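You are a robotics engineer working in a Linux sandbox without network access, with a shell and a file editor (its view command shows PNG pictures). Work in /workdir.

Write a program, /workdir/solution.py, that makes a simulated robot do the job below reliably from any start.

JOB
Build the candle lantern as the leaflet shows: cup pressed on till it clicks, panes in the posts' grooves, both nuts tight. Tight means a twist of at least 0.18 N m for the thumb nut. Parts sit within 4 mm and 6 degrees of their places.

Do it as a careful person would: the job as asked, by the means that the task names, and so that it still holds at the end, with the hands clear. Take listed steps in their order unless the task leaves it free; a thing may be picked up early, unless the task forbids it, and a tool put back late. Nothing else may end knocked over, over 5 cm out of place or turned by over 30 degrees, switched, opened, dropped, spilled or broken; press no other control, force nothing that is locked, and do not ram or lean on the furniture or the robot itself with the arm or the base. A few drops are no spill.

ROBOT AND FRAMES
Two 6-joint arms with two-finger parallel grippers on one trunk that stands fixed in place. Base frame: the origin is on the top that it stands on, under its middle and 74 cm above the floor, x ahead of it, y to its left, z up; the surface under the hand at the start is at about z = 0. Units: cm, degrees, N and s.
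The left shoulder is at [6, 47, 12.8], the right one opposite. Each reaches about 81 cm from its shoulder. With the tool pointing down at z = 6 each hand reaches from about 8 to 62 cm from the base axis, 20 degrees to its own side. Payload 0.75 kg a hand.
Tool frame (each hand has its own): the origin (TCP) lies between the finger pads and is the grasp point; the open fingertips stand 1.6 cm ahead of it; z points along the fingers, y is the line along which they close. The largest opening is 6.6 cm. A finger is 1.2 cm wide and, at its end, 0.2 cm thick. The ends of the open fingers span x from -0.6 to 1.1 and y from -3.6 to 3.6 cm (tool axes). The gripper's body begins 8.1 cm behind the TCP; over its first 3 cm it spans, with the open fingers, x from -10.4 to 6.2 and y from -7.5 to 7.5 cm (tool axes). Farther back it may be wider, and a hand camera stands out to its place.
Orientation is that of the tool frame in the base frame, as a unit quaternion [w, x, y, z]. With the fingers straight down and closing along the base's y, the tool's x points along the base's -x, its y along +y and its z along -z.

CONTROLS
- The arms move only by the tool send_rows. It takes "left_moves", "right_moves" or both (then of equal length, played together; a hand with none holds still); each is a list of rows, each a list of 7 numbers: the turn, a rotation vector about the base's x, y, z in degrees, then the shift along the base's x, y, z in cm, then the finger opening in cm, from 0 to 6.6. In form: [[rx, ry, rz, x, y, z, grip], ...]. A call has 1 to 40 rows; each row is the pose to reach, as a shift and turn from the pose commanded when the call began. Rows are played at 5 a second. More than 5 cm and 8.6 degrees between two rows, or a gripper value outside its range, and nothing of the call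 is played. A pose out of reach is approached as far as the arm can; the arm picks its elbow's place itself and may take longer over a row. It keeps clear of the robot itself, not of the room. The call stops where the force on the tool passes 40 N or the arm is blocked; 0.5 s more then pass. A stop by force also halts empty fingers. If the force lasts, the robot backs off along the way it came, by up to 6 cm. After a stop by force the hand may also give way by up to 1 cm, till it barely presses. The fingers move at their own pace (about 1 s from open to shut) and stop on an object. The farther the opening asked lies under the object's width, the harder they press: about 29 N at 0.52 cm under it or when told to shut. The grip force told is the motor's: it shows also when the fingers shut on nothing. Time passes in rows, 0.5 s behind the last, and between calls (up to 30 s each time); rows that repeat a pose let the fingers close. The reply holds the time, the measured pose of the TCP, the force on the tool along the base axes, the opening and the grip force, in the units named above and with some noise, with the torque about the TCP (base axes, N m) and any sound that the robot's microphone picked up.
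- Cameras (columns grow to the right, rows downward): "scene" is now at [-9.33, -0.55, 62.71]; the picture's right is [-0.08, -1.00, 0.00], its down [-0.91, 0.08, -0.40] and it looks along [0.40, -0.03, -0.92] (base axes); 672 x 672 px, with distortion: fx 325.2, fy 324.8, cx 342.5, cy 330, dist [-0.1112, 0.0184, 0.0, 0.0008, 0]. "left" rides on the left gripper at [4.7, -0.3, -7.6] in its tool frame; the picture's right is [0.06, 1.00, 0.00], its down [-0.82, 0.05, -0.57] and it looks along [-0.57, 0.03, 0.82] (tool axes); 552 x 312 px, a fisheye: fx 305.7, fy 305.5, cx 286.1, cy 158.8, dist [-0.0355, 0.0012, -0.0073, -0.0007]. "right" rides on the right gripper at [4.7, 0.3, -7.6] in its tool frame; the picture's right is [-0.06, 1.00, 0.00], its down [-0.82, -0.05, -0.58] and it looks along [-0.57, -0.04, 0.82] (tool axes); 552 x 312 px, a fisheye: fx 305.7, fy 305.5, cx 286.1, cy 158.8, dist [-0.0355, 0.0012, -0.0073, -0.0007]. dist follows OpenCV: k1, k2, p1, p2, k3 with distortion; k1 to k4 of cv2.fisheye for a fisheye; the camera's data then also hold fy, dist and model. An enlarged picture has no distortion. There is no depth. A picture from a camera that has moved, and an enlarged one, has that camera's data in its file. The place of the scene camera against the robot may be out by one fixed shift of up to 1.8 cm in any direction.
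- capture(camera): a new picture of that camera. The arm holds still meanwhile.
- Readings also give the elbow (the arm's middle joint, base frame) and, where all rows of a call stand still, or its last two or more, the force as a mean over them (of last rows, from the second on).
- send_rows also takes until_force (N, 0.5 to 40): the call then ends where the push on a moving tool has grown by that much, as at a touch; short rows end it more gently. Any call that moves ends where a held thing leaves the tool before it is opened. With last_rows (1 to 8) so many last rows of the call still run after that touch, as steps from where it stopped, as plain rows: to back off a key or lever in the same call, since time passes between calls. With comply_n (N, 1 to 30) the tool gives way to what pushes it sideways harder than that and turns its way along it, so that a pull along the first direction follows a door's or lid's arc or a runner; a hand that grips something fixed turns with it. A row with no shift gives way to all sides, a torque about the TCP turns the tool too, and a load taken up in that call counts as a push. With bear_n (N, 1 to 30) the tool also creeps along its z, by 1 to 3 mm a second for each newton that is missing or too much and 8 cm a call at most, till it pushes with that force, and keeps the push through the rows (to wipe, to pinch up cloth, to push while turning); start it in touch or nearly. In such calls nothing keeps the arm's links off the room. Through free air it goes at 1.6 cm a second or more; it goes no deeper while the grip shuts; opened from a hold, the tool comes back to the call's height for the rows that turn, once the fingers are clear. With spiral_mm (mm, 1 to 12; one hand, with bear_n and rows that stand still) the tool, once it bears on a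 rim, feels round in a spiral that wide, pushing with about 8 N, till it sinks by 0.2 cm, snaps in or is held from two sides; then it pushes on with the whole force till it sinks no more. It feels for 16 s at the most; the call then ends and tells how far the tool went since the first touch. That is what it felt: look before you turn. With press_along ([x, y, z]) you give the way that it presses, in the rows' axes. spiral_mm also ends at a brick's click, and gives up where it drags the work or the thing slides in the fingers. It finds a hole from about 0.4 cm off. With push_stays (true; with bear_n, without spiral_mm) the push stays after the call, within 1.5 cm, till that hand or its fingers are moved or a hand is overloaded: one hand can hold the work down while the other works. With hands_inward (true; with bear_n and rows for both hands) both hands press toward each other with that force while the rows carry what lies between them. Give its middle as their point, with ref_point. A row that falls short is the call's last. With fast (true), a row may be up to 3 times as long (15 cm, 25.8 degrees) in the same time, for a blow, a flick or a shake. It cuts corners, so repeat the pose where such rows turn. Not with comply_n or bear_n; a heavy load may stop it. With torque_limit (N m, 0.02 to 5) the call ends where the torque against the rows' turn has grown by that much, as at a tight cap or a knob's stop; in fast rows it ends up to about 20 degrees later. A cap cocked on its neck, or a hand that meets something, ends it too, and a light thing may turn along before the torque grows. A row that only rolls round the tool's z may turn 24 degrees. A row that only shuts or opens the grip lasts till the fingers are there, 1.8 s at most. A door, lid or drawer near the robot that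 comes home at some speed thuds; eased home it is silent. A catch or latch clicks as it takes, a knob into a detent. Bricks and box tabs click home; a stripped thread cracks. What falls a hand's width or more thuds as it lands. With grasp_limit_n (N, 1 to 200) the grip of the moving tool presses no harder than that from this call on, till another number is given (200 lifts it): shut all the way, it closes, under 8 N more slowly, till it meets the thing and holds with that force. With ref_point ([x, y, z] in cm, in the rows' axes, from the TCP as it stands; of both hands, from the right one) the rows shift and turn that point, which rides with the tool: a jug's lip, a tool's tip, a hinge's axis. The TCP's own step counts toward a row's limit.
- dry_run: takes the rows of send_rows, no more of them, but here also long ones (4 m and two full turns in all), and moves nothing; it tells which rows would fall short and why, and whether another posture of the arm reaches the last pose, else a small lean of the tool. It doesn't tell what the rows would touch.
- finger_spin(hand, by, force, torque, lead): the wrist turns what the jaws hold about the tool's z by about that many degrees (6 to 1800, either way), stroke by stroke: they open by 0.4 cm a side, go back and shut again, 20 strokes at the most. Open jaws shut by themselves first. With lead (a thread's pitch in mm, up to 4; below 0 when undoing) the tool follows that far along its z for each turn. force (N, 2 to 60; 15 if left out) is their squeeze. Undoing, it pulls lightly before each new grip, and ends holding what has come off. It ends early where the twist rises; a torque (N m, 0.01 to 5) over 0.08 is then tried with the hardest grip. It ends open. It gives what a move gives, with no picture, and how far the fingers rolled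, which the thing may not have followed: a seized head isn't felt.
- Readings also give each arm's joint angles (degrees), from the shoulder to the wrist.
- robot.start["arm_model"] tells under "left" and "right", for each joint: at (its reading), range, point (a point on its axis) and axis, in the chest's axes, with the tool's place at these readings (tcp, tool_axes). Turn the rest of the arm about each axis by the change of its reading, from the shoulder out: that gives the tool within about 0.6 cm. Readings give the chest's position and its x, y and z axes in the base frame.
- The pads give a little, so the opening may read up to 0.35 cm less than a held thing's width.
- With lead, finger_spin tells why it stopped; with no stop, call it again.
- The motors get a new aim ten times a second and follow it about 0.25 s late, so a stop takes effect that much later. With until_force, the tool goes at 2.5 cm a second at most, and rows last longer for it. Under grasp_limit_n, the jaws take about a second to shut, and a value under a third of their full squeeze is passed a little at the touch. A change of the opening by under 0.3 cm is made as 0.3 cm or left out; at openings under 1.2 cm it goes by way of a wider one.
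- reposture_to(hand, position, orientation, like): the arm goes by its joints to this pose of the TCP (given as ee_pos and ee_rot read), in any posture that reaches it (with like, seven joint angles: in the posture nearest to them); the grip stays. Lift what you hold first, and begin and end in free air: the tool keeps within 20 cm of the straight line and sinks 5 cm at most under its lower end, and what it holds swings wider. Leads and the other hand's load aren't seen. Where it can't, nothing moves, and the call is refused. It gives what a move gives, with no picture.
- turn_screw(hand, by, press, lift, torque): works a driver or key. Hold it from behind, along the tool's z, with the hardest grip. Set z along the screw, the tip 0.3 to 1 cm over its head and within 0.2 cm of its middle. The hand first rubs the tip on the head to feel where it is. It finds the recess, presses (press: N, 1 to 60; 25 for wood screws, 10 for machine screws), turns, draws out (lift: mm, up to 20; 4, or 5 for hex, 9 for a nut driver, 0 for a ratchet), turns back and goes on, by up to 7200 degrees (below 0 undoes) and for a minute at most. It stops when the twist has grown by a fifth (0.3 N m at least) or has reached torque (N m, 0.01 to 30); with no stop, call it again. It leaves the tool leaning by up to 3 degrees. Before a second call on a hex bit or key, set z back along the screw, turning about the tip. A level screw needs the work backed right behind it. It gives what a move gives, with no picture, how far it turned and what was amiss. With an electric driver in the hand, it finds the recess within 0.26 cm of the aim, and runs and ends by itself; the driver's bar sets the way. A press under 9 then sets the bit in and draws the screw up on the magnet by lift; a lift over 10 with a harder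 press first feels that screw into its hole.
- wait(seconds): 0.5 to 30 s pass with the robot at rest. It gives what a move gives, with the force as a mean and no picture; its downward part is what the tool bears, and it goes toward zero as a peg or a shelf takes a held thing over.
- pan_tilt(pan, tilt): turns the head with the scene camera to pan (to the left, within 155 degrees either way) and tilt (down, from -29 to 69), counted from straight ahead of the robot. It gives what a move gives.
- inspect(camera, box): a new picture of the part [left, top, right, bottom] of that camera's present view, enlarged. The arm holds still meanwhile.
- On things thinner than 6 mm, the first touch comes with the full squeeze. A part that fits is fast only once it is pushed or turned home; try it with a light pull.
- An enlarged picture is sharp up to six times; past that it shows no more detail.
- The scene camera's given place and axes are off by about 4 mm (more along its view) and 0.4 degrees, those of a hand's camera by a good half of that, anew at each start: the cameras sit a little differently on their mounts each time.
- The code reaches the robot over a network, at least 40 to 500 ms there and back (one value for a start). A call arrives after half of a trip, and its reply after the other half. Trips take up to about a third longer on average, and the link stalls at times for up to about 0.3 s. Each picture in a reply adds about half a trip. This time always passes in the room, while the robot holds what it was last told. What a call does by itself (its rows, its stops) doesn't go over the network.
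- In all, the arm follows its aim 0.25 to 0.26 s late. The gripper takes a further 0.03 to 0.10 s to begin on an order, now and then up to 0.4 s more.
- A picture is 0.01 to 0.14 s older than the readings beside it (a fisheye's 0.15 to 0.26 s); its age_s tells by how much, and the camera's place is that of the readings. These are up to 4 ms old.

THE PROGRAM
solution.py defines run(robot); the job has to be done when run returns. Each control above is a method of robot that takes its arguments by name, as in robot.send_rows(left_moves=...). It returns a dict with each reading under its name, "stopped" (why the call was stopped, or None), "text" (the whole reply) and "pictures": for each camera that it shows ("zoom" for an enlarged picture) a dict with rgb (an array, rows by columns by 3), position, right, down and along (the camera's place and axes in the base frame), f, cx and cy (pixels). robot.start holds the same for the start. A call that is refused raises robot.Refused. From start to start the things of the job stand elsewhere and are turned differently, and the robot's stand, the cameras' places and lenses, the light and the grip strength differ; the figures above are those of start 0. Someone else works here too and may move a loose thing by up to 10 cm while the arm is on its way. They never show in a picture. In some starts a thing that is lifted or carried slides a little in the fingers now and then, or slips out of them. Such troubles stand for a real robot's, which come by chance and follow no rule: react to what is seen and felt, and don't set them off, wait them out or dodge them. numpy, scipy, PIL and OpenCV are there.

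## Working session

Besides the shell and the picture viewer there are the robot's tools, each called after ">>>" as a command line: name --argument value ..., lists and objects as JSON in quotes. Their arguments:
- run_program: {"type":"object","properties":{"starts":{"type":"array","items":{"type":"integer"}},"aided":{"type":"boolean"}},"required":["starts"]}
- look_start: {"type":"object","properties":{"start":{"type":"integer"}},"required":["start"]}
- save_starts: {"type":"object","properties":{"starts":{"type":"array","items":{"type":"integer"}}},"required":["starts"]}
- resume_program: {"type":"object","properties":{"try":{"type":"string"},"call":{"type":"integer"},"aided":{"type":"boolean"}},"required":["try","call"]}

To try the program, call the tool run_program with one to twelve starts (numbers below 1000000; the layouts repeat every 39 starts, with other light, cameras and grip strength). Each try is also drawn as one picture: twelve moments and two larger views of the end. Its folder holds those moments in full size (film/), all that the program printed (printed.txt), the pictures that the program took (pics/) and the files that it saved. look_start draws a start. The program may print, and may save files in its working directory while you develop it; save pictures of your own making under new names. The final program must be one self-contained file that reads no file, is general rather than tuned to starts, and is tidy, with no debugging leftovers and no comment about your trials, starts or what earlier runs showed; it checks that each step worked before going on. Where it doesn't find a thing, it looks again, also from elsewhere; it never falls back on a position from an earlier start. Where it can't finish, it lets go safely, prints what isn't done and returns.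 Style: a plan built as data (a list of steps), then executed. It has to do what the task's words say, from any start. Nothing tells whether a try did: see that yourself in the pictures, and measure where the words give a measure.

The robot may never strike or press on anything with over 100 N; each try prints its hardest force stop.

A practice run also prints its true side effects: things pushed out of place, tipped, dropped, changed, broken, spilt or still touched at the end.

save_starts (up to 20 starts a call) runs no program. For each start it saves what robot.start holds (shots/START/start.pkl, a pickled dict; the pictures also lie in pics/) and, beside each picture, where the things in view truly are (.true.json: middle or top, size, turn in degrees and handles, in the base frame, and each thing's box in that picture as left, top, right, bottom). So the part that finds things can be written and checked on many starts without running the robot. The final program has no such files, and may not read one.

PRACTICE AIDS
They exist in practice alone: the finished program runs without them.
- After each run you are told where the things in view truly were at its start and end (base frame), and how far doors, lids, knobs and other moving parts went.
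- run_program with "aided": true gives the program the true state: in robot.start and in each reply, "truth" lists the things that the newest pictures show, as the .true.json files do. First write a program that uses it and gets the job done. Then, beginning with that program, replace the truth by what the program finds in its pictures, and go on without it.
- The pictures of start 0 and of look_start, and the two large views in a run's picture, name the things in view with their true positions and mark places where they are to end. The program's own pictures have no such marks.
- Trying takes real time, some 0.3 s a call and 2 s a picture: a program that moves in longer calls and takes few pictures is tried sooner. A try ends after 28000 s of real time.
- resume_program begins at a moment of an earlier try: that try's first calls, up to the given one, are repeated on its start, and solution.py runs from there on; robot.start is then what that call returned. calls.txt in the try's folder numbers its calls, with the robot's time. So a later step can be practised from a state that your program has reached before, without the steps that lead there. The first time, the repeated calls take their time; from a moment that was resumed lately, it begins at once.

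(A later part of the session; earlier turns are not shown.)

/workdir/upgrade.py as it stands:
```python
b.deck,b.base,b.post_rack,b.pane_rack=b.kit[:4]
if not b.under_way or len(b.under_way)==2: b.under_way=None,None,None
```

```bash
cd /workdir; cp -r src src_bak4; cat src/d_view.py
```

```text
# ---------------------------------------------------------------- pictures

def camera_pose(picture):
    axes = np.array([picture["right"], picture["down"], picture["along"]], float).T
    return pose(picture["position"], Rotation.from_matrix(axes).as_matrix())


class Lens:
    def __init__(self, picture):
        self.focal = np.array([picture["f"], picture.get("fy", picture["f"])])
        self.centre = np.array([picture["cx"], picture["cy"]])
        self.size = np.array(picture["rgb"].shape[1::-1])
        self.model = picture.get("model")
        self.dist = np.asarray(picture.get("dist", np.zeros(5)), float)

    def project(self, points):
        """Pixels of points given in the camera's frame."""
        plane = points[..., :2] / np.maximum(points[..., 2:], 1e-3)
        k = self.dist
        if self.model == "fisheye":
            radius = np.maximum(length(plane), 1e-9)[..., None]
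            a = np.minimum(np.arctan(radius), 1.3)
            plane = plane / radius * a * (1 + k[0] * a**2 + k[1] * a**4 + k[2] * a**6 + k[3] * a**8)
        elif self.model:
            plane = plane.clip(-3, 3)
            x, y = plane[..., 0], plane[..., 1]
            r2 = x * x + y * y
            gain = 1 + k[0] * r2 + k[1] * r2**2 + k[4] * r2**3
            plane = np.stack([x * gain + 2 * k[2] * x * y + k[3] * (r2 + 2 * x * x),
                              y * gain + 2 * k[3] * x * y + k[2] * (r2 + 2 * y * y)], -1)
        return plane * self.focal + self.centre - PIXEL_CENTRE

    def rays(self, pixels):
        """Directions, in the camera's frame, of pixels."""
        pixels = np.asarray(pixels, float).reshape(-1, 1, 2) + PIXEL_CENTRE
        matrix = np.array([[self.focal[0], 0, self.centre[0]], [0, self.focal[1], self.centre[1]], [0, 0, 1]])
        undo = cv2.fisheye.undistortPoints if self.model == "fisheye" else cv2.undistortPoints
        plane = undo(pixels, matrix, self.dist).reshape(-1, 2)
        return unit(np.c_[plane, np.ones(len(plane))])


PIXEL_CENTRE = 0.5


class View:
    """A picture, and the camera (a Body) that took it."""

    def __init__(self, picture, camera):
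        self.rgb, self.lens, self.camera = picture["rgb"], Lens(picture), camera
        light = cv2.GaussianBlur(np.sqrt(self.rgb.astype(np.float32) + 12) * 16, (0, 0), 0.8)
        self.slopes = [cv2.Sobel(light, cv2.CV_32F, *order, ksize=3) / 8 for order in ((1, 0), (0, 1))]
        self._maps = {}

    def project(self, points):
        return self.lens.project(apply(inv(self.camera.pose), points))

    def inside(self, pixels, margin=3):
        return np.all((pixels > margin) & (pixels < self.lens.size - 1 - margin), -1)

    def on_level(self, pixels, z):
        """Where the pixels' rays meet the level z."""
        eye = self.camera.pose
        rays = self.lens.rays(pixels) @ eye[:3, :3].T
        return eye[:3, 3] + rays * ((z - eye[2, 3]) / np.minimum(rays[:, 2], -1e-3))[:, None]

    def read(self, layer, points):
        """What a layer as large as the picture holds at the points' pixels."""
        pixels = np.rint(self.project(points)).astype(int).clip(0, self.lens.size - 1)
        return layer[pixels[..., 1], pixels[..., 0]]

    def shows(self, points, screens=()):
        shown = self.inside(self.project(points)) & (apply(inv(self.camera.pose), points)[:, 2] > 2)
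        shown[shown] = ~self.hidden(points[shown], screens)
        return shown

    def cover(self, bodies):
        """The pixels that the bodies fill."""
        layer = np.zeros(self.rgb.shape[:2], np.uint8)
        for body in bodies:
            for corners in () if body.shape.clear else body.shape.corners:
                points = apply(inv(self.camera.pose) @ body.pose, corners)
                pixels = self.lens.project(points[points[:, 2] > 0.2 * length(points)])
                if len(pixels) > 2:
                    cv2.fillConvexPoly(layer, cv2.convexHull(np.rint(pixels).astype(np.int32)), 1)
        return cv2.dilate(layer, np.ones((3, 3), np.uint8)) > 0

    def tint(self, name, screens):
        """The pixels of a colour, judged against the grey of the table."""
        table = np.mgrid[4:56:1.5, -42:43:1.5, 0:1].reshape(3, -1).T
        grey = np.median(self.read(self.rgb, table[self.shows(table, screens)]), 0) + 1
        light = cv2.GaussianBlur(self.rgb.astype(np.float32), (0, 0), 0.7) / grey + 0.05
        warm, dark = light[..., 0] > 1.45 * light[..., 2], light.mean(2) < 0.6
        return {"warm": warm, "black": dark & ~warm, "white": light.min(2) > 1.4,
                "grey": (light.max(2) < 1.18 * light.min(2)) & ~dark & (light.min(2) < 1.6),
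                "glassy": (light[..., 0] > 1.2 * light[..., 2]) | (light[..., 1] > 1.07 * light[..., 0])}[name]

    def patch(self, layer):
        """The pixels around the largest patch of a layer."""
        layer = cv2.morphologyEx(layer.astype(np.uint8), cv2.MORPH_OPEN, np.ones((7, 7), np.uint8))
        outlines = cv2.findContours(layer, cv2.RETR_EXTERNAL, cv2.CHAIN_APPROX_NONE)[0]
        return max(outlines, key=cv2.contourArea)[:, 0] if outlines else np.zeros((0, 2))

    def hidden(self, points, bodies):
        hidden = np.zeros(len(points), bool)
        for body in bodies:
            back = inv(body.pose)
            hidden |= body.shape.hides(apply(back, points), apply(back, self.camera.place))
        return hidden

    def samples(self, body, screens, spacing=5.0):
        """Points along the body's visible edges: place and direction (its own frame) and weight."""
        edges, frame = body.shape.edges, body.pose
        eye = apply(inv(frame), self.camera.place)
        facing = [np.sum(unit(eye - edges[:, :3]) * edges[:, k:k + 3], 1) for k in (6, 9)]
        edges = edges[np.where(edges[:, 12] > 0, facing[0] * facing[1] < 0, np.maximum(*facing) > 0.03)]
        span = length(self.project(apply(frame, edges[:, :3])) - self.project(apply(frame, edges[:, 3:6])))
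        counts = np.clip(np.rint(span / spacing), 1, 40).astype(int)
        index = np.repeat(np.arange(len(edges)), counts)
        share = (np.arange(len(index)) - np.repeat(np.cumsum(counts) - counts, counts) + 1.0) / (counts[index] + 1)
        along = (edges[:, 3:6] - edges[:, :3])[index]
        points = edges[index, :3] + along * share[:, None]
        weights = edges[index, 13] * np.minimum(span / counts / spacing, 1.0)[index]
        keep = self.shows(apply(frame, points), {body, *screens})
        return points[keep], unit(along[keep]), weights[keep]

    def normals(self, points, directions):
        """Pixels of edge points, and the direction across the edge there."""
        pixels = self.project(points)
        along = unit(self.project(points + 0.02 * directions) - pixels)
        return pixels, np.stack([-along[..., 1], along[..., 0]], -1)

    def profiles(self, pixels, normals, reach):
        """Strength of edges that run the right way, sampled across each edge point."""
        steps = np.arange(-reach, reach + 1, dtype=np.float32)
        along = np.c_[normals[:, 1], -normals[:, 0]]
        total = [0, 0]
        for side in (-1.5, 0, 1.5):
            grid = ((pixels + side * along)[:, None] + steps[None, :, None] * normals[:, None]).astype(np.float32)
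            total = [t + cv2.remap(s, grid, None, cv2.INTER_LINEAR) / 3 for t, s in zip(total, self.slopes)]
        across, lengthwise = [length(total[0] * n[:, None, :1] + total[1] * n[:, None, 1:]) for n in (normals, along)]
        return np.sqrt(np.maximum(across**2 - lengthwise**2, 0))

    def edge_maps(self, blur):
        """For eight directions, how near each pixel is to an edge of that direction (0 to 1)."""
        if blur not in self._maps:
            maps = []
            for angle in np.arange(8) * np.pi / 8:
                c, s = float(np.cos(angle)), float(np.sin(angle))
                across = (c * self.slopes[0] + s * self.slopes[1])**2
                lengthwise = (c * self.slopes[1] - s * self.slopes[0])**2
                strength = np.sqrt(np.maximum(across.sum(2) - 3 * lengthwise.sum(2), 0))
                strength = strength**2 / (strength**2 + EDGE_LEVEL**2)
                wide = cv2.dilate(strength, np.ones((2 * (blur // 2) + 1,) * 2, np.uint8))
                maps.append(np.pad(cv2.GaussianBlur(wide, (0, 0), 0.3 + blur / 2), 1))
            self._maps[blur] = np.array(maps)
        return self._maps[blur]

    def edge_scores(self, pixels, normals, blur):
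        bins = np.rint(np.arctan2(normals[..., 1], normals[..., 0]) * 8 / np.pi).astype(int) % 8
        cells = (np.rint(pixels) + 1).clip(0, self.lens.size + 1).astype(int)
        return self.edge_maps(blur)[bins, cells[..., 1], cells[..., 0]]


EDGE_LEVEL = 4.0


# ---------------------------------------------------------------- fitting shapes to pictures

class Loose:
    """A body whose pose a fit may change, with how far (cm, degrees) about its pivot it is likely to be out."""

    def __init__(self, body, shift=0.0, turn=0.0, pivot=(0, 0, 0), axes=np.eye(3), doubt=None):
        self.body, self.pivot = body, pose(pivot)
        spread = np.r_[np.ones(3) * shift, np.ones(3) * turn].clip(1e-4)
        self.root = np.kron(np.eye(2), axes) * spread if doubt is None else np.linalg.cholesky(doubt)
        self.first = body.local.copy()

    def frame(self):
        return self.body.pose @ self.pivot

    def step(self, amount):
        self.body.pose = moved(self.frame(), self.root @ amount) @ inv(self.pivot)

    def strain(self):
        """How far it has gone, in units of the likely error."""
        first = self.first if self.body.parent is None else self.body.parent.pose @ self.first
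        return np.linalg.solve(self.root, offset(self.frame(), first @ self.pivot))

    def undo(self):
        self.body.local = self.first.copy()


class Trace:
    """The edge points of one body in one view."""

    def __init__(self, view, body, screens, spacing=5.0):
        self.view, self.body = view, body
        self.points, self.directions, self.weights = view.samples(body, screens, spacing)

    def locate(self):
        frame = self.body.pose
        self.world = apply(frame, self.points)
        self.pixels, self.normals = self.view.normals(self.world, self.directions @ frame[:3, :3].T)

    def flow(self, loose):
        """Pixel motion of each point for each unit of each loose body's error."""
        eye = inv(self.view.camera.pose)
        local = apply(eye, self.world)
        jacobian = np.stack([self.view.lens.project(local + 0.01 * axis) - self.pixels for axis in eye[:3, :3].T], -1)
        blocks = []
        for item in loose:
            sign = int(self.body.rides_on(item.body)) - int(self.view.camera.rides_on(item.body))
            lever = np.radians(np.cross((self.world - item.frame()[:3, 3])[:, None], jacobian))
            blocks.append(sign * 100 * np.concatenate([jacobian, lever], 2) @ item.root)
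        return np.concatenate(blocks, 2)

    def match(self, reach, width):
        """For each point: the distance to the likeliest edge across it, and how clear that edge is."""
        strength = self.view.profiles(self.pixels, self.normals, reach + 1)
        left, mid, right = strength[:, :-2], strength[:, 1:-1], strength[:, 2:]
        places = np.arange(-reach, reach + 1) + (0.5 * (left - right) / np.minimum(left - 2 * mid + right, -1e-6)).clip(-1, 1)
        clear = ((mid >= left) & (mid > right)) * mid**2 / (mid**2 + EDGE_LEVEL**2)
        best = np.argmax(clear * mid**0.3 * np.exp(-0.5 * (places / width)**2), 1)
        rows = np.arange(len(best))
        return places[rows, best], clear[rows, best]


class Fit:
    """Moves loose bodies until their shapes' edges lie on the pictures' edges."""

    def __init__(self, views, bodies, loose, screens=()):
        self.views, self.bodies, self.loose = views, bodies, loose
        self.screens = [*bodies, *screens]
        self.support, self.seen, self.doubt = {}, {}, None

    def traces(self, spacing=5.0):
        traces = [Trace(view, body, self.screens, spacing) for view in self.views for body in self.bodies]
        return [trace for trace in traces if len(trace.points) > 2]

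    def state(self):
        return [item.body.local.copy() for item in self.loose]

    def restore(self, state):
        for item, local in zip(self.loose, state):
            item.body.local = local.copy()

    def step(self, amount):
        for k, item in enumerate(self.loose):
            item.step(amount[6 * k:6 * k + 6])

    def refine(self, widths=(4, 3, 2, 1.5, 1, 1), traces=None):
        traces = self.traces() if traces is None else traces
        size = 6 * len(self.loose)
        for width in widths:
            normal, pull = np.eye(size), -np.concatenate([item.strain() for item in self.loose])
            self.support = dict.fromkeys(self.bodies, 0.0)
            self.seen = dict.fromkeys(self.bodies, 1e-6)
            for trace in traces:
                trace.locate()
                miss, clear = trace.match(int(2 * width + 1), width)
                rows = np.einsum("ni,nij->nj", trace.normals, trace.flow(self.loose))
                weight = trace.weights * clear / (1 + (miss / (0.8 * width))**2)**2 / (1.2 * width)**2
                normal += rows.T @ (rows * weight[:, None])
                pull += rows.T @ (miss * weight)
                self.support[trace.body] += np.sum(trace.weights * clear * np.exp(-0.5 * miss**2))
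                self.seen[trace.body] += trace.weights.sum()
            self.doubt = np.linalg.inv(normal)
            self.step(self.doubt @ pull)
        return self

    def quality(self, *bodies):
        """The share of these bodies' expected edges (or of all) that the pictures bear out."""
        bodies = bodies or self.bodies
        return sum(self.support[body] for body in bodies) / sum(self.seen[body] for body in bodies)

    def search(self, tries=3000, keep=5):
        """Try many poses within the likely error, refine the best few, and stay with the best."""
        traces = self.traces(7.0)
        if not traces:
            return self.refine(traces=traces)
        for trace in traces:
            trace.locate()
        start, size = self.state(), 6 * len(self.loose)
        flows = [trace.flow(self.loose) for trace in traces]
        picks = [np.linspace(0, len(t.points) - 1, min(len(t.points), 120)).astype(int) for t in traces]
        total = sum(trace.weights.sum() for trace in traces)

        def score(amounts, blur):
            result = -0.003 * np.sum(amounts**2, 1)
            for trace, flow, pick in zip(traces, flows, picks):
                pixels = trace.pixels[pick] + (amounts @ flow[pick].reshape(-1, size).T).reshape(len(amounts), -1, 2)
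                hits = trace.view.edge_scores(pixels, trace.normals[pick], blur) @ trace.weights[pick]
                result = result + hits * len(trace.points) / len(pick) / total
            return result

        stacked = np.concatenate([flow.reshape(-1, size) for flow in flows])
        power, ways = np.linalg.eigh(2 * stacked.T @ stacked / len(stacked))
        sway = np.sqrt(power.clip(1e-9))
        random = np.random.default_rng(0)
        amounts = np.vstack([np.zeros(size), 1.2 * random.standard_normal((tries, size))])
        blur = int(np.clip(sway.max() / 5, 2, 8))
        scores = score(amounts, blur)
        seeds = []
        for index in np.argsort(-scores):
            if all(length((amounts[index] - seed) @ ways * sway) > 1.5 * blur for seed in seeds):
                seeds.append(amounts[index])
                if len(seeds) == 3 * keep:
                    break
        seeds = np.array(seeds)
        for stride, blur in ((blur, blur), (blur / 2, blur), (2.5, 2), (1.5, 2), (1.0, 2)):
            jumps = random.standard_normal((len(seeds), 60, size)) * np.minimum(0.5, 0.6 * stride / sway) @ ways.T
            jumps[:, 0] = 0
            trials = seeds[:, None] + jumps
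            scores = score(trials.reshape(-1, size), blur).reshape(len(seeds), -1)
            seeds = trials[np.arange(len(seeds)), scores.argmax(1)]
        results = []
        for seed in seeds[np.argsort(-scores.max(1))[:keep]]:
            self.restore(start)
            self.step(seed)
            self.refine((3, 2, 1.5, 1), traces)
            strain = np.concatenate([item.strain() for item in self.loose])
            results.append((self.quality() - 0.003 * strain @ strain, self.state()))
        self.restore(max(results, key=lambda result: result[0])[1])
        return self.refine((2, 1.5, 1, 1))
```

```bash
cd /workdir; ls; wc -l src/*.py; cat sol_dev.py; cat harness.py
```

```text
__pycache__
cal5.pkl
cal5left.pkl
cal5right.pkl
dev.py
dry.py
dry_0.txt
dry_1.txt
dry_2.txt
dry_a.txt
dry_b.txt
dryall.sh
e1.py
edit1.py
explib.py
harness.py
kin0.py
layouts.json
mont.py
o.jpg
o1.txt
o2.txt
ov.py
parfit.py
pics
plot.py
runs
shots
sol_dev.py
solution.py
src
src_bak1
src_bak2
src_bak3
src_bak4
src_old
start0
t1.py
t10.py
t11.py
t12.py
t13.py
t14.py
t15.py
t16.py
t17.py
t18.py
t19.py
t2.py
t20.py
t21.py
t22.py
t23.py
t24.py
t25.py
t26.py
t27.py
t28.py
t29.py
t3.py
t30.py
t31.py
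t32.py
t33.py
t4.py
t5.py
t6.py
t7.py
t8.py
t9.py
tab.py
tr.py
upgrade.py
x1.py
    85 src/a_geom.py
   155 src/b_shape.py
   208 src/c_parts.py
   326 src/d_view.py
   149 src/e_kin.py
   210 src/f_arm.py
   110 src/g_plan.py
   184 src/h_sight.py
   146 src/j_job.py
   391 src/k_move.py
   458 src/l_build.py
   184 src/l_flat.py
    62 src/m_plan.py
  2668 total
import sys; sys.path.insert(0,'/workdir')
def run(robot):
    import harness as H
    H.cv2.setNumThreads(1)
    b=H.main(robot,until='check the lantern')
    nuts=[s for s in H.LAST['seats'].values() if s.swing]
    if len(nuts)==2 and H.LAST.get('until'):
        for seat in nuts:
            arm,span=b.reach_nut(seat); b.wind_up(arm,seat); H.log('VERIFY',b.twist(arm,span,0.18))
        print('finished',H.carry_out(b,H.LAST['plan'][-1],2))
"""dev only: logging, checkpoints, truth"""
from dev import *
import dev,os,traceback
LOG=open('log.txt','w') if not os.getcwd().rstrip('/').endswith('workdir') else sys.stdout
class Counted:
    def __init__(s,robot,n=0): s.__dict__.update(r=robot,n=n,truth=None,last=None,t=0,pic=None)
    def __getattr__(s,k):
        a=getattr(s.r,k)
        if k in('start','Refused'): return a
        def f(**kw):
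            s.__dict__['n']+=1; r=a(**kw); s.__dict__['last']=r
            if r.get('truth'):
                s.__dict__['truth']=r['truth']
                if k in('capture','inspect'): print(json.dumps([s.n,[(t['name'],t['centre'],t['yaw'],t['tilt'],t['foot_top_z']) for t in r['truth']]]),file=open('truth.txt','a'))
            if 't' in r: s.__dict__['t']=r['t']
            if 'left_grip_width' in r: print(s.n,r['t'],k,len(kw.get('left_moves') or kw.get('right_moves') or []),*[x for a in('left','right') if a+'_moves' in kw for x in(a[0],r[a+'_ee_pos'],r[a+'_grip_width'],r[a+'_grip_force'],r[a+'_ft_force'],r[a+'_moment'],kw[a+'_moves'][-1][-1])],int(time.time()),file=open('raw.txt','a'))
            if r.get('stopped'): log('STOPPED',r['stopped'])
            extra=[l for l in r['text'].split('\n') if not l.startswith(('stops so far','t:','left_','right_','chest','head pan','left joints allow','right joints allow','taken','truth'))] if k not in('capture','inspect') else []
            if extra: log('EXTRA',extra,[k for k in r if not k.startswith(('left_','right_','chest','head')) and k not in('t','text','pictures','stopped','truth')])
            return r
        return f
R=[None]; LAST={}
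def log(*a):
    print('[%d %.0fs]'%((R[0].n,R[0].t) if R[0] else (0,0)),*a,file=LOG,flush=True)
dev.log=log
def fmt(T): return '(%.2f %.2f %.2f y%.1f l%.1f)'%(*T[:3,3],yaw_of(T),lean_of(T))
_measure=Sight.measure
def measure(self,arm,views,bodies,loose,*a,**k):
    t=time.process_time(); h0=arm.hand.pose if arm else None; fits=[]
    _undo=Loose.undo; shots=[]
    def draw():
        if not shots: shots.append([overlay(v,bodies,self.screens()) for v in views])
    def undo(s): draw(); _undo(s)
    _q=Fit.quality
    def q(s,*b): fits[:]=[s]; return _q(s,*b)
    Loose.undo=undo; Fit.quality=q
    try: f=_measure(self,arm,views,bodies,loose,*a,**k)
    finally: Loose.undo=_undo; Fit.quality=_q
    draw(); os.makedirs('ov',exist_ok=True); mont(shots[0],len(views),'ov/%04d.jpg'%R[0].n)
    log('look',arm.side[0] if arm else '-','OK' if f else 'FAIL',' '.join('%s %.2f/%d'%(b.name[:6],fits[0].quality(b),fits[0].seen[b]) for b in bodies[:4]),'| hand',offset(arm.hand.pose,h0) if arm else '',
        *['| %s %s'%(l.body.name,offset(l.frame(),(l.first if l.body.parent is None else l.body.parent.pose@l.first)@l.pivot)) for l in loose[:2]],'%.1fs'%(time.process_time()-t))
    return f
Sight.measure=measure
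def wrap_robot(robot,n=0): R[0]=Counted(robot,n); return R[0]
KINDS={k.name:k for k in list(globals().values()) if isinstance(k,Kind)}
class Pk(pickle.Pickler):
    def persistent_id(s,o):
        if isinstance(o,Kind): return ('kind',o.name)
        if isinstance(o,Counted): return ('robot','')
        if isinstance(o,Shape):
            for k in KINDS.values():
                if k.shape is o: return ('shape',k.name)
        if isinstance(o,Seat): return ('seat',o.name)
def seats_of(plan):
    out={}
    for step in plan:
        for a in step[2:]:
            for s in a if isinstance(a,list) else [a]:
                if isinstance(s,Seat): out[s.name]=s
    return out
def save(b,plan,number,tag=''):
    with open('state_%d.pkl'%R[0].n,'wb') as f: Pk(f).dump((b,{n:(s.part,s.turn) for n,s in seats_of(plan).items()},plan[number][0],R[0].n))
    log('=====',plan[number][0],tag,'cpu %.0f'%time.process_time(),'rss',__import__('resource').getrusage(0).ru_maxrss//1024,time.strftime('%H:%M'))
def load(robot,path):
    plan=make_plan(); seats=seats_of(plan); c=wrap_robot(robot) if robot else None
    class Up(pickle.Unpickler):
        def persistent_load(s,p): return {'kind':lambda:KINDS[p[1]],'shape':lambda:KINDS[p[1]].shape,'robot':lambda:c,'seat':lambda:seats[p[1]]}[p[0]]()
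    b,st,name,n=Up(open('/workdir/runs/'+path,'rb')).load()
    for k,(part,turn) in st.items(): seats[k].part,seats[k].turn=part,turn
    if robot:
        c.__dict__['n']=n
        for a in b.arms:
            if a.side+'_ee_pos' in robot.start: assert np.abs(a.linkage.read(robot.start,a.side)-a.joints).max()<1,'wrong call'
    if os.path.exists('/workdir/upgrade.py'): exec(open('/workdir/upgrade.py').read(),{**globals(),'b':b,'plan':plan})
    return b,plan,[s[0] for s in plan].index(name)
def show_truth(*names):
    for t in R[0].truth or []:
        if any(n in t['name'] for n in names): log('   truth',t['name'],t['centre'],t['yaw'],t['tilt'],t['foot_top_z'])
_nudge=Rig.nudge
VERBOSE=[0]
def nudge(self,arm,goal,point,shift):
    b=apply(arm.hand.pose,point); _nudge(self,arm,goal,point,shift); a=apply(arm.hand.pose,point)
    if VERBOSE[0]: log('   nudge',shift,'gone',a-b,'miss',apply(goal,point)-a,offset(goal,arm.hand.pose)[3:],'F',arm.force)
Rig.nudge=nudge
def _print(*a): log('PRINT',*a); print(*a)
dev.print=_print
def main(robot,path=None,until=None,strict=False):
    if path: b,plan,first=load(robot,path)
    else: b,plan,first=Builder(wrap_robot(robot)),make_plan(),0
    for number,step in list(enumerate(plan))[first:]:
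        save(b,plan,number)
        LAST.update(seats=seats_of(plan),plan=plan)
        if until and step[0].startswith(until): LAST['until']=1; return b
        if step[0]=='press the cup on':
            for p in b.parts(): log('   map',p.name,fmt(p.pose))
        try: ok=carry_out(b,step,*([1] if strict else []))
        except Exception: log(traceback.format_exc()); raise
        if not ok:
            if not strict: carry_out(b,("let go",Builder.give_up),2)
            print('not done:',step[0]); return b
    log('BUILT'); print('built in %.0f s'%R[0].t); return b
NAMES={'lantern base':BASE,'beeswax candle':CANDLE,'corner post':CORNER_POST,'glass pane':GLASS,'top frame':TOP_FRAME,'copper hood':HOOD,'strap handle':STRAP,'candle cup':CUP,'thumb nut':NUT}
```

```bash
cd /workdir; cat src/a_geom.py src/b_shape.py src/c_parts.py
```

```text
from functools import cache, cached_property
from itertools import islice, pairwise, product

import cv2
import numpy as np
from scipy.spatial.transform import Rotation

X, Y, Z = np.eye(3)


# ---------------------------------------------------------------- geometry (cm, degrees)

def rot(vector):
    """Rotation matrix of a rotation vector in degrees."""
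    return cv2.Rodrigues(np.radians(np.asarray(vector, float)))[0]


def turn_of(matrix):
    """Rotation vector, in degrees, of a rotation matrix or a pose."""
    return Rotation.from_matrix(matrix[:3, :3]).as_rotvec(degrees=True)


def pose(place=(0, 0, 0), axes=np.eye(3)):
    result = np.eye(4)
    result[:3, :3], result[:3, 3] = axes, place
    return result


def flat(x, y, yaw=0.0, z=0.0):
    """Pose of an upright thing."""
    return pose((x, y, z), rot(yaw * Z))


def inv(frame):
    return pose(-frame[:3, :3].T @ frame[:3, 3], frame[:3, :3].T)


def apply(frame, points):
    return np.asarray(points, float) @ frame[:3, :3].T + frame[:3, 3]


def shifted(frame, shift):
    return pose(frame[:3, 3] + shift, frame[:3, :3])


def yaw_of(frame):
    return np.degrees(np.arctan2(frame[1, 0], frame[0, 0]))


def lean_of(frame):
    return np.degrees(np.arccos(np.clip(frame[2, 2], -1, 1)))


def wrap(angle, period=360.0):
    return (angle + period / 2) % period - period / 2


def length(vector):
    return np.linalg.norm(vector, axis=-1)


def unit(vector):
    return vector / np.maximum(length(vector), 1e-9)[..., None]


def offset(goal, frame):
    """Shift and turn, in the world's axes, that take frame to goal."""
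    return np.r_[goal[:3, 3] - frame[:3, 3], turn_of(goal[:3, :3] @ frame[:3, :3].T)]


def moved(frame, step):
    """Inverse of offset."""
    return pose(frame[:3, 3] + step[:3], rot(step[3:]) @ frame[:3, :3])


def straight(start, end, stride):
    """Poses on the straight way from start to end, both included, some stride cm or six times as many degrees apart."""
    step = offset(end, start)
    count = int(max(length(step[:3]), length(step[3:]) / 6) / stride) + 1
    return [moved(start, step * k / count) for k in range(count + 1)]


def hand_down(heading, tilt=0.0):
    """Tool axes: fingers down, camera looking along heading, fingertips swung that way by tilt."""
    return rot(heading * Z) @ rot(-tilt * Y) @ np.diag([-1.0, 1.0, -1.0])


# ---------------------------------------------------------------- shapes

def oblong(half_x, half_y, z, x=0.0, y=0.0):
    return np.array([[x + a * half_x, y + b * half_y, z] for a, b in ((-1, -1), (1, -1), (1, 1), (-1, 1))])


def ring(radius, z, x=0.0, y=0.0, sides=20):
    angles = np.arange(sides) * 2 * np.pi / sides
    return np.c_[x + radius * np.cos(angles), y + radius * np.sin(angles), np.full(sides, z)]


class Shape:
    """A thing's outline: edges that pictures show, and convex solids that hide what is behind them."""

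    def __init__(self):
        self.edges = np.zeros((0, 14))  # two ends, the two faces' normals, outline only, weight
        self.solids = []                # planes (normal, distance) of each solid
        self.corners = []
        self.clear = False              # glass hides nothing

    def line(self, start, end, normal, other=None, outline=False, weight=1.0):
        other = normal if other is None else other
        self.edges = np.vstack([self.edges, np.r_[start, end, normal, other, outline, weight]])
        return self

    def loop(self, points, normal=Z, weight=1.0):
        for start, end in zip(points, np.roll(points, -1, 0)):
            self.line(start, end, normal, weight=weight)
        return self

    def block(self, low, high, weights=(1.0, 1.0, 1.0), solid=True):
        """A solid between two polygons; weights are for its lower rim, its sides and its upper rim."""
        count = len(low)
        middle = np.r_[low, high].mean(0)
        after = np.roll(np.arange(count), -1)
        normals = unit(np.vstack([np.cross(low[after] - low, high - low),
                                  np.cross(low[1] - low[0], low[2] - low[1]),
                                  np.cross(high[1] - high[0], high[2] - high[1])]))
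        anchors = np.vstack([low, low[:1], high[:1]])
        normals *= np.sign(np.sum(normals * (anchors - middle), 1))[:, None]
        for i, j in enumerate(after):
            if weights[0]:
                self.line(low[i], low[j], normals[i], normals[-2], weight=weights[0])
            if weights[1]:
                self.line(low[j], high[j], normals[i], normals[j], count > 8, weights[1])
            if weights[2]:
                self.line(high[i], high[j], normals[i], normals[-1], weight=weights[2])
        if solid:
            self.solids.append(np.c_[normals, np.sum(normals * anchors, 1)])
            self.corners.append(np.r_[low, high])
        return self

    def box(self, half_x, half_y, bottom, top, x=0.0, y=0.0, **options):
        return self.block(oblong(half_x, half_y, bottom, x, y), oblong(half_x, half_y, top, x, y), **options)

    def round(self, radius, bottom, top, x=0.0, y=0.0, sides=20, **options):
        return self.block(ring(radius, bottom, x, y, sides), ring(radius, top, x, y, sides), **options)

    def hides(self, points, eye, margin=-0.03):
        """Which of the points a solid, other than the eye's own housing, hides (all in the shape's own frame)."""
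        hidden = np.zeros(len(points), bool)
        for planes in () if self.clear else self.solids:
            at_point = points @ planes[:, :3].T - planes[:, 3] - margin
            at_eye = planes[:, :3] @ eye - planes[:, 3] - margin
            if at_eye.max() < 0.5:
                continue
            slope = at_eye - at_point
            crossing = -at_point / np.where(np.abs(slope) < 1e-9, 1e-9, slope)
            enters = np.where(slope < 0, crossing, 0).max(1).clip(0)
            leaves = np.where(slope >= 0, crossing, 1).min(1).clip(None, 1)
            hidden |= enters < leaves
        return hidden

    @cached_property
    def cloud(self):
        """Points along the edges of its solids."""
        points = []
        for corners in self.corners:
            low, high = np.split(corners, 2)
            for start, end in zip(np.r_[low, high, low], np.r_[np.roll(low, 1, 0), np.roll(high, 1, 0), high]):
                points.append(np.linspace(start, end, int(length(end - start) / 0.9) + 1, endpoint=False))
        return np.vstack(points)

    @cached_property
    def bounds(self):
        """The middle and the half sides of the box around it."""
        low, high = self.cloud.min(0), self.cloud.max(0)
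        return (low + high) / 2, (high - low) / 2

    @cached_property
    def block_around(self):
        (x, y, z), half = self.bounds
        return Shape().box(half[0], half[1], z - half[2], z + half[2], x, y, weights=(0, 0, 0))

    @cached_property
    def planes(self):
        return np.vstack(self.solids), np.cumsum([0] + [len(solid) for solid in self.solids[:-1]])

    def distances(self, points):
        planes, starts = self.planes
        return np.maximum.reduceat(points @ planes[:, :3].T - planes[:, 3], starts, 1).min(1)

    def distance(self, points):
        """How near the nearest of the points (in its own frame) comes, up to FAR."""
        middle, half = self.bounds
        points = points[np.all(np.abs(points - middle) < half + FAR, 1)]
        return min(FAR, self.distances(points).min()) if len(points) else FAR

    @cached_property
    def filling(self):
        """Points spread through its solids."""
        middle, half = self.bounds
        points = middle + half * np.random.default_rng(0).uniform(-1, 1, (6000, 3))
        return points[self.distances(points) < 0][:64]


FAR = 3.0


def gap(shape, frame, other, other_frame):
    """The distance between two shapes, up to FAR; below zero where they overlap."""
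    between = inv(other_frame) @ frame
    (middle, half), (other_middle, other_half) = shape.bounds, other.bounds
    if np.any(np.abs(apply(between, middle) - other_middle) > other_half + np.abs(between[:3, :3]) @ half + FAR):
        return FAR
    return min(other.distance(apply(between, shape.cloud)), shape.distance(apply(inv(between), other.cloud)))


class Body:
    """Something with a pose: free in the room, or riding on a parent (a hand, the lantern's base)."""

    def __init__(self, name, shape=None, local=np.eye(4), parent=None):
        self.name, self.shape, self.local, self.parent = name, shape, local.copy(), parent

    @property
    def pose(self):
        return self.local if self.parent is None else self.parent.pose @ self.local

    @pose.setter
    def pose(self, value):
        self.local = value.copy() if self.parent is None else inv(self.parent.pose) @ value

    @property
    def place(self):
        return self.pose[:3, 3]

    def attach(self, parent):
        now = self.pose
        self.parent = parent
        self.pose = now

    def rides_on(self, other):
        return self is other or (self.parent is not None and self.parent.rides_on(other))


# ---------------------------------------------------------------- the kit's parts (origin: middle of the foot)

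BOARD = 2.2       # thickness of the base
SOCKET = 4.8      # the posts' sockets, from the base's middle
ROD = 8.5         # the rods, from the base's middle
ROD_TOP = 19.0
POST = 13.0       # a post between its shoulders
TENON = 1.5
PANE = 12.9
FRAME = 1.6
FOOT = 0.28       # thickness of the strap's feet
PITCH = 0.1       # of the rods' thread
CORNERS = ((1, 1), (-1, 1), (-1, -1), (1, -1))


def base_shape():
    shape = Shape().box(10, 6.8, 0, BOARD, weights=(0.3, 0.5, 1))
    for a, b in CORNERS:
        shape.loop(oblong(0.54, 0.54, BOARD, a * SOCKET, b * SOCKET), weight=1.5)
    for x in (-ROD, ROD):
        shape.round(0.29, BOARD + 0.3, ROD_TOP - 0.05, x, sides=12, weights=(0, 0.6, 1))
        shape.round(0.59, BOARD, BOARD + 0.3, x, sides=6, weights=(0.3, 0, 1))
    return shape.round(0.38, BOARD, BOARD + 0.7, sides=12)


def frame_shape():
    shape = Shape().box(10, 6.8, 0, FRAME, weights=(0.3, 0.5, 1), solid=False)
    for side in (-1, 1):
        shape.box(3.5, 6.8, 0, FRAME, x=6.5 * side, weights=(0, 0, 0))
        shape.box(3.2, 1.9, 0, FRAME, y=4.9 * side, weights=(0, 0, 0))
        shape.loop(ring(0.4, FRAME, side * ROD, sides=12), weight=1.5)
    for a, b in CORNERS:
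        shape.loop(oblong(0.59, 0.59, FRAME, a * SOCKET, b * SOCKET), weight=1.5)
    return shape.loop(oblong(3.0, 3.0, FRAME))


def post_shape(grooves=True):
    """A post; its grooves are in the faces that look along +x and +y."""
    shape = Shape().box(1.09, 1.09, 0, POST)
    for shoulder, way in ((POST, 1), (0, -1)):
        neck = shoulder + way * (TENON - 0.15)
        shape.box(0.5, 0.5, shoulder, neck, weights=(0.5, 1, 1))
        shape.block(oblong(0.5, 0.5, neck), oblong(0.35, 0.35, shoulder + way * TENON), weights=(0, 0, 0.7))
    if grooves:
        for out, across in ((X, Y), (Y, X)):
            for side in (-0.25, 0.25):
                lip = 1.09 * out + side * across
                shape.line(lip, lip + POST * Z, out, weight=0.7)
                shape.line(lip + POST * Z, 0.5 * out + side * across + POST * Z, Z)
    return shape


def pane_shape():
    shape = Shape().box(4.15, 0.16, 0, PANE)
    shape.clear = True
    return shape


def cup_shape():
    shape = Shape().round(2.8, 0, 0.25, sides=32, weights=(0.4, 0, 1))
    shape.round(0.9, 0.25, 1.25, weights=(0, 0.5, 0)).round(1.41, 1.25, 3.4, weights=(0.4, 1, 1))
    return shape.loop(ring(1.13, 3.4))


def candle_shape():
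    shape = Shape().round(1.05, 0.2, 6.7).round(0.08, 7.0, 7.77, sides=10, weights=(0, 0.3, 1))
    return shape.block(ring(1.05, 6.7), ring(0.75, 7.0), weights=(0, 0, 0.3))


def hood_shape():
    shape = Shape().box(2.85, 2.85, 0, 0.8, weights=(0, 0, 0)).box(3.9, 3.9, 0.8, 1.1, weights=(0.5, 0, 1))
    shape.block(oblong(3.9, 3.9, 1.1), oblong(1.4, 1.4, 3.22), weights=(0, 1, 1))
    shape.round(1.29, 3.22, 5.0, weights=(0.3, 0.7, 0))
    return shape.block(ring(1.62, 5.0), ring(0.1, 5.6), weights=(1, 0, 0))


def strap_shape():
    shape = Shape()
    for side in (-1, 1):
        shape.box(2.27, 1.1, 0, FOOT, side * 7.43, weights=(0.5, 0, 1))
        shape.loop(ring(0.41, FOOT, side * ROD, sides=12))
    half = np.array([(5.31, 0.25), (5.13, 4.5), (3.96, 6.5), (1.81, 7.48)])
    arch = np.r_[half, half[::-1] * [-1, 1]]
    for start, end in zip(arch, arch[1:]):
        out = unit(end - start)[::-1] * [0.115, -0.115]
        side = np.array([start - out, start + out, end + out, end - out])
        shape.block(np.insert(side, 1, -0.9, 1), np.insert(side, 1, 0.9, 1), weights=(0.7, 0, 0.7))
    return shape


def nut_shape():
    shape = Shape().round(0.75, 0, 0.5, sides=12, weights=(0.4, 0.2, 0)).round(1.28, 0.5, 1.6, weights=(0.7, 1, 1))
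    return shape.loop(ring(0.34, 1.6, sides=12), weight=2)


def rack_shape(half_x, half_y, height):
    return Shape().box(half_x, half_y, 0, height, weights=(0.3, 0.5, 1))


def lantern_shape():
    """The room that the finished lantern takes."""
    return Shape().box(10, 6.8, 0, ROD_TOP, weights=(0, 0, 0)).box(5.4, 3.9, ROD_TOP, 24.5, weights=(0, 0, 0))


def leaflet_shape():
    return Shape().block(oblong(0.6, 21.3, 0, 0.4), oblong(0.6, 21.3, 26, 14.9), weights=(0, 0, 0))


def finger_outline():
    """The edges of the open fingers that their own camera sees."""
    shape = Shape()
    for side in (-1, 1):
        near, far = np.array([0.86, 3.3 * side, 1.58]), np.array([-0.15, 3.3 * side, 1.58])
        shape.line(near, far, -Z, weight=2).line(far, far + [-0.67, 0, -4], -Z)
        shape.line(near + 0.05 * side * Y, near + [0.425, 1.45 * side, -2.5], -Z)
    return shape


@cache
def hand_shape(opening):
    """The gripper's solids in its tool frame."""
    shape, none = Shape(), (0, 0, 0)
    for side in (-1, 1):
        inner = side * opening / 2
        shape.block(oblong(0.58, 0.13, 1.62, 0.35, inner + side * 0.1),
                    oblong(1.9, 1.2, -4.6, 0.55, inner + side * 1.17), weights=none)
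        shape.box(2.2, 1.0, -8.1, -4.6, 0.3, inner + side * 1.45, weights=none)
    shape.box(2.6, 7.5, -10.8, -8.1, weights=none).box(3.0, 2.6, -21, -10.8, weights=none)
    return shape.box(3.9, 2.4, -13.5, -8.1, -6.5, weights=none).box(1.5, 1.3, -10.6, -8.1, 4.7, weights=none)


def limb_shape(half, span):
    return Shape().box(half, half, -half, span + half, weights=(0, 0, 0))


def pedestal_shape():
    shape = Shape().round(11.0, 0, 1.2, sides=8, weights=(0, 0, 0)).round(7.5, 0, 14, sides=8, weights=(0, 0, 0))
    return shape.box(7, 6, 0, 7, x=-13, weights=(0, 0, 0))


def mast_shape(head):
    shape = Shape().round(5.7, 0, 2.5, sides=12, weights=(0, 0, 0))
    return shape.block(oblong(3, 3, 0), oblong(3, 3, head[2] - 8, head[0] - 3, head[1]), weights=(0, 0, 0))


WIDE = 6.6  # the hand's largest opening
PAD = 0.25  # the middle of the finger pads, along the tool's x


class Kind:
    """A kind of part: its shape, the turn that leaves it looking the same, and how it is gripped."""

    def __init__(self, name, shape, period, width=0.0, points=(), every=15, depth=0.0, tint="warm", falls=(), stock=()):
        self.name, self.shape, self.period, self.width, self.depth = name, shape, period, width, depth
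        self.tint, self.stock = tint, stock  # of a rack: the kind and the pose of each part in it
        self.leans = (0, *falls)             # of its axis as it stands, and as it may lie after a fall
        self.points = np.array(points, float)
        self.holds = list(product(self.points, range(0, 360, every)))
        self.round = period == 15
        self.opening = min(width + (2.0 if width > 1 else 0.95), WIDE)
        self.height = shape.cloud[:, 2].max()
        self.point = np.array([PAD, 0, depth])  # where the hand holds it, in the tool's frame
        self.overlap = self.height - points[0][2] - depth + 1.6 if points else 0.0  # of the fingers and the part

    def grips(self, tilt):
        """Poses of the tool in the part's frame."""
        return [pose(point, hand_down(heading, tilt)) @ pose(-self.point) for point, heading in self.holds]

    def resting(self, axes):
        """Its pose at the origin when it rests on the table, turned that way."""
        return pose(-(self.shape.cloud @ axes[2]).min() * Z, axes)

    def next_lean(self, lean):
        """The lean that a fallen part is turned to: upright, or on its side if it is upside down."""
        return self.leans[-2] if lean == 180 else 0

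    def clear_of(self, tool, spare=0.8):
        """The tool drawn back from a grip until the fingertips are off the part."""
        return tool @ pose(-(self.overlap + spare) * Z)


BASE = Kind("base", base_shape(), 180)
CUP = Kind("cup", cup_shape(), 15, 2.82, [(0, 0, 2.4)], depth=0.5, falls=(114, 180))
CANDLE = Kind("candle", candle_shape(), 15, 2.1, [(0, 0, 5.6)], depth=0.3, falls=(90,))
CORNER_POST = Kind("post", post_shape(), 360, 2.18, [(0, 0, 11.3)], 90)
GLASS = Kind("pane", pane_shape(), 180, 0.3, [(0, 0, 10.0)], 180)
TOP_FRAME = Kind("frame", frame_shape(), 180, 3.8, [(0, 4.9, 0.9), (0, -4.9, 0.9)], 180, 0.95)
HOOD = Kind("hood", hood_shape(), 90, 3.24, [(0, 0, 4.6)], depth=0.4, falls=(120,))
STRAP = Kind("strap", strap_shape(), 180, 1.8, [(0, 0, 7.5)], 180, 0.3, "black")
NUT = Kind("nut", nut_shape(), 15, 2.54, [(0, 0, 1.1)], depth=0.95, falls=(41, 90, 180))
POST_RACK = Kind("post rack", rack_shape(2.17, 11.0, 2.0), 180,
                 stock=[(CORNER_POST, flat(0, 5.6 * k - 8.4, z=2.0)) for k in range(4)])
PANE_RACK = Kind("pane rack", rack_shape(5.2, 10.0, 2.73), 180, tint="glassy",
                 stock=[(GLASS, flat(0, 5.0 * k - 7.5, z=0.5)) for k in range(4)])
LARGE = (TOP_FRAME, BASE, POST_RACK, PANE_RACK)
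SMALL = (HOOD, STRAP, CUP, CANDLE, NUT, NUT)


class Part(Body):
    def __init__(self, kind, frame=np.eye(4), parent=None):
        super().__init__(kind.name, kind.shape, frame, parent)
        self.kind = kind
        self.grip, self.home = None, None  # how it was last taken, and from where (parent and pose on it)

    def fallen(self):
        return lean_of(self.pose) > 30
```

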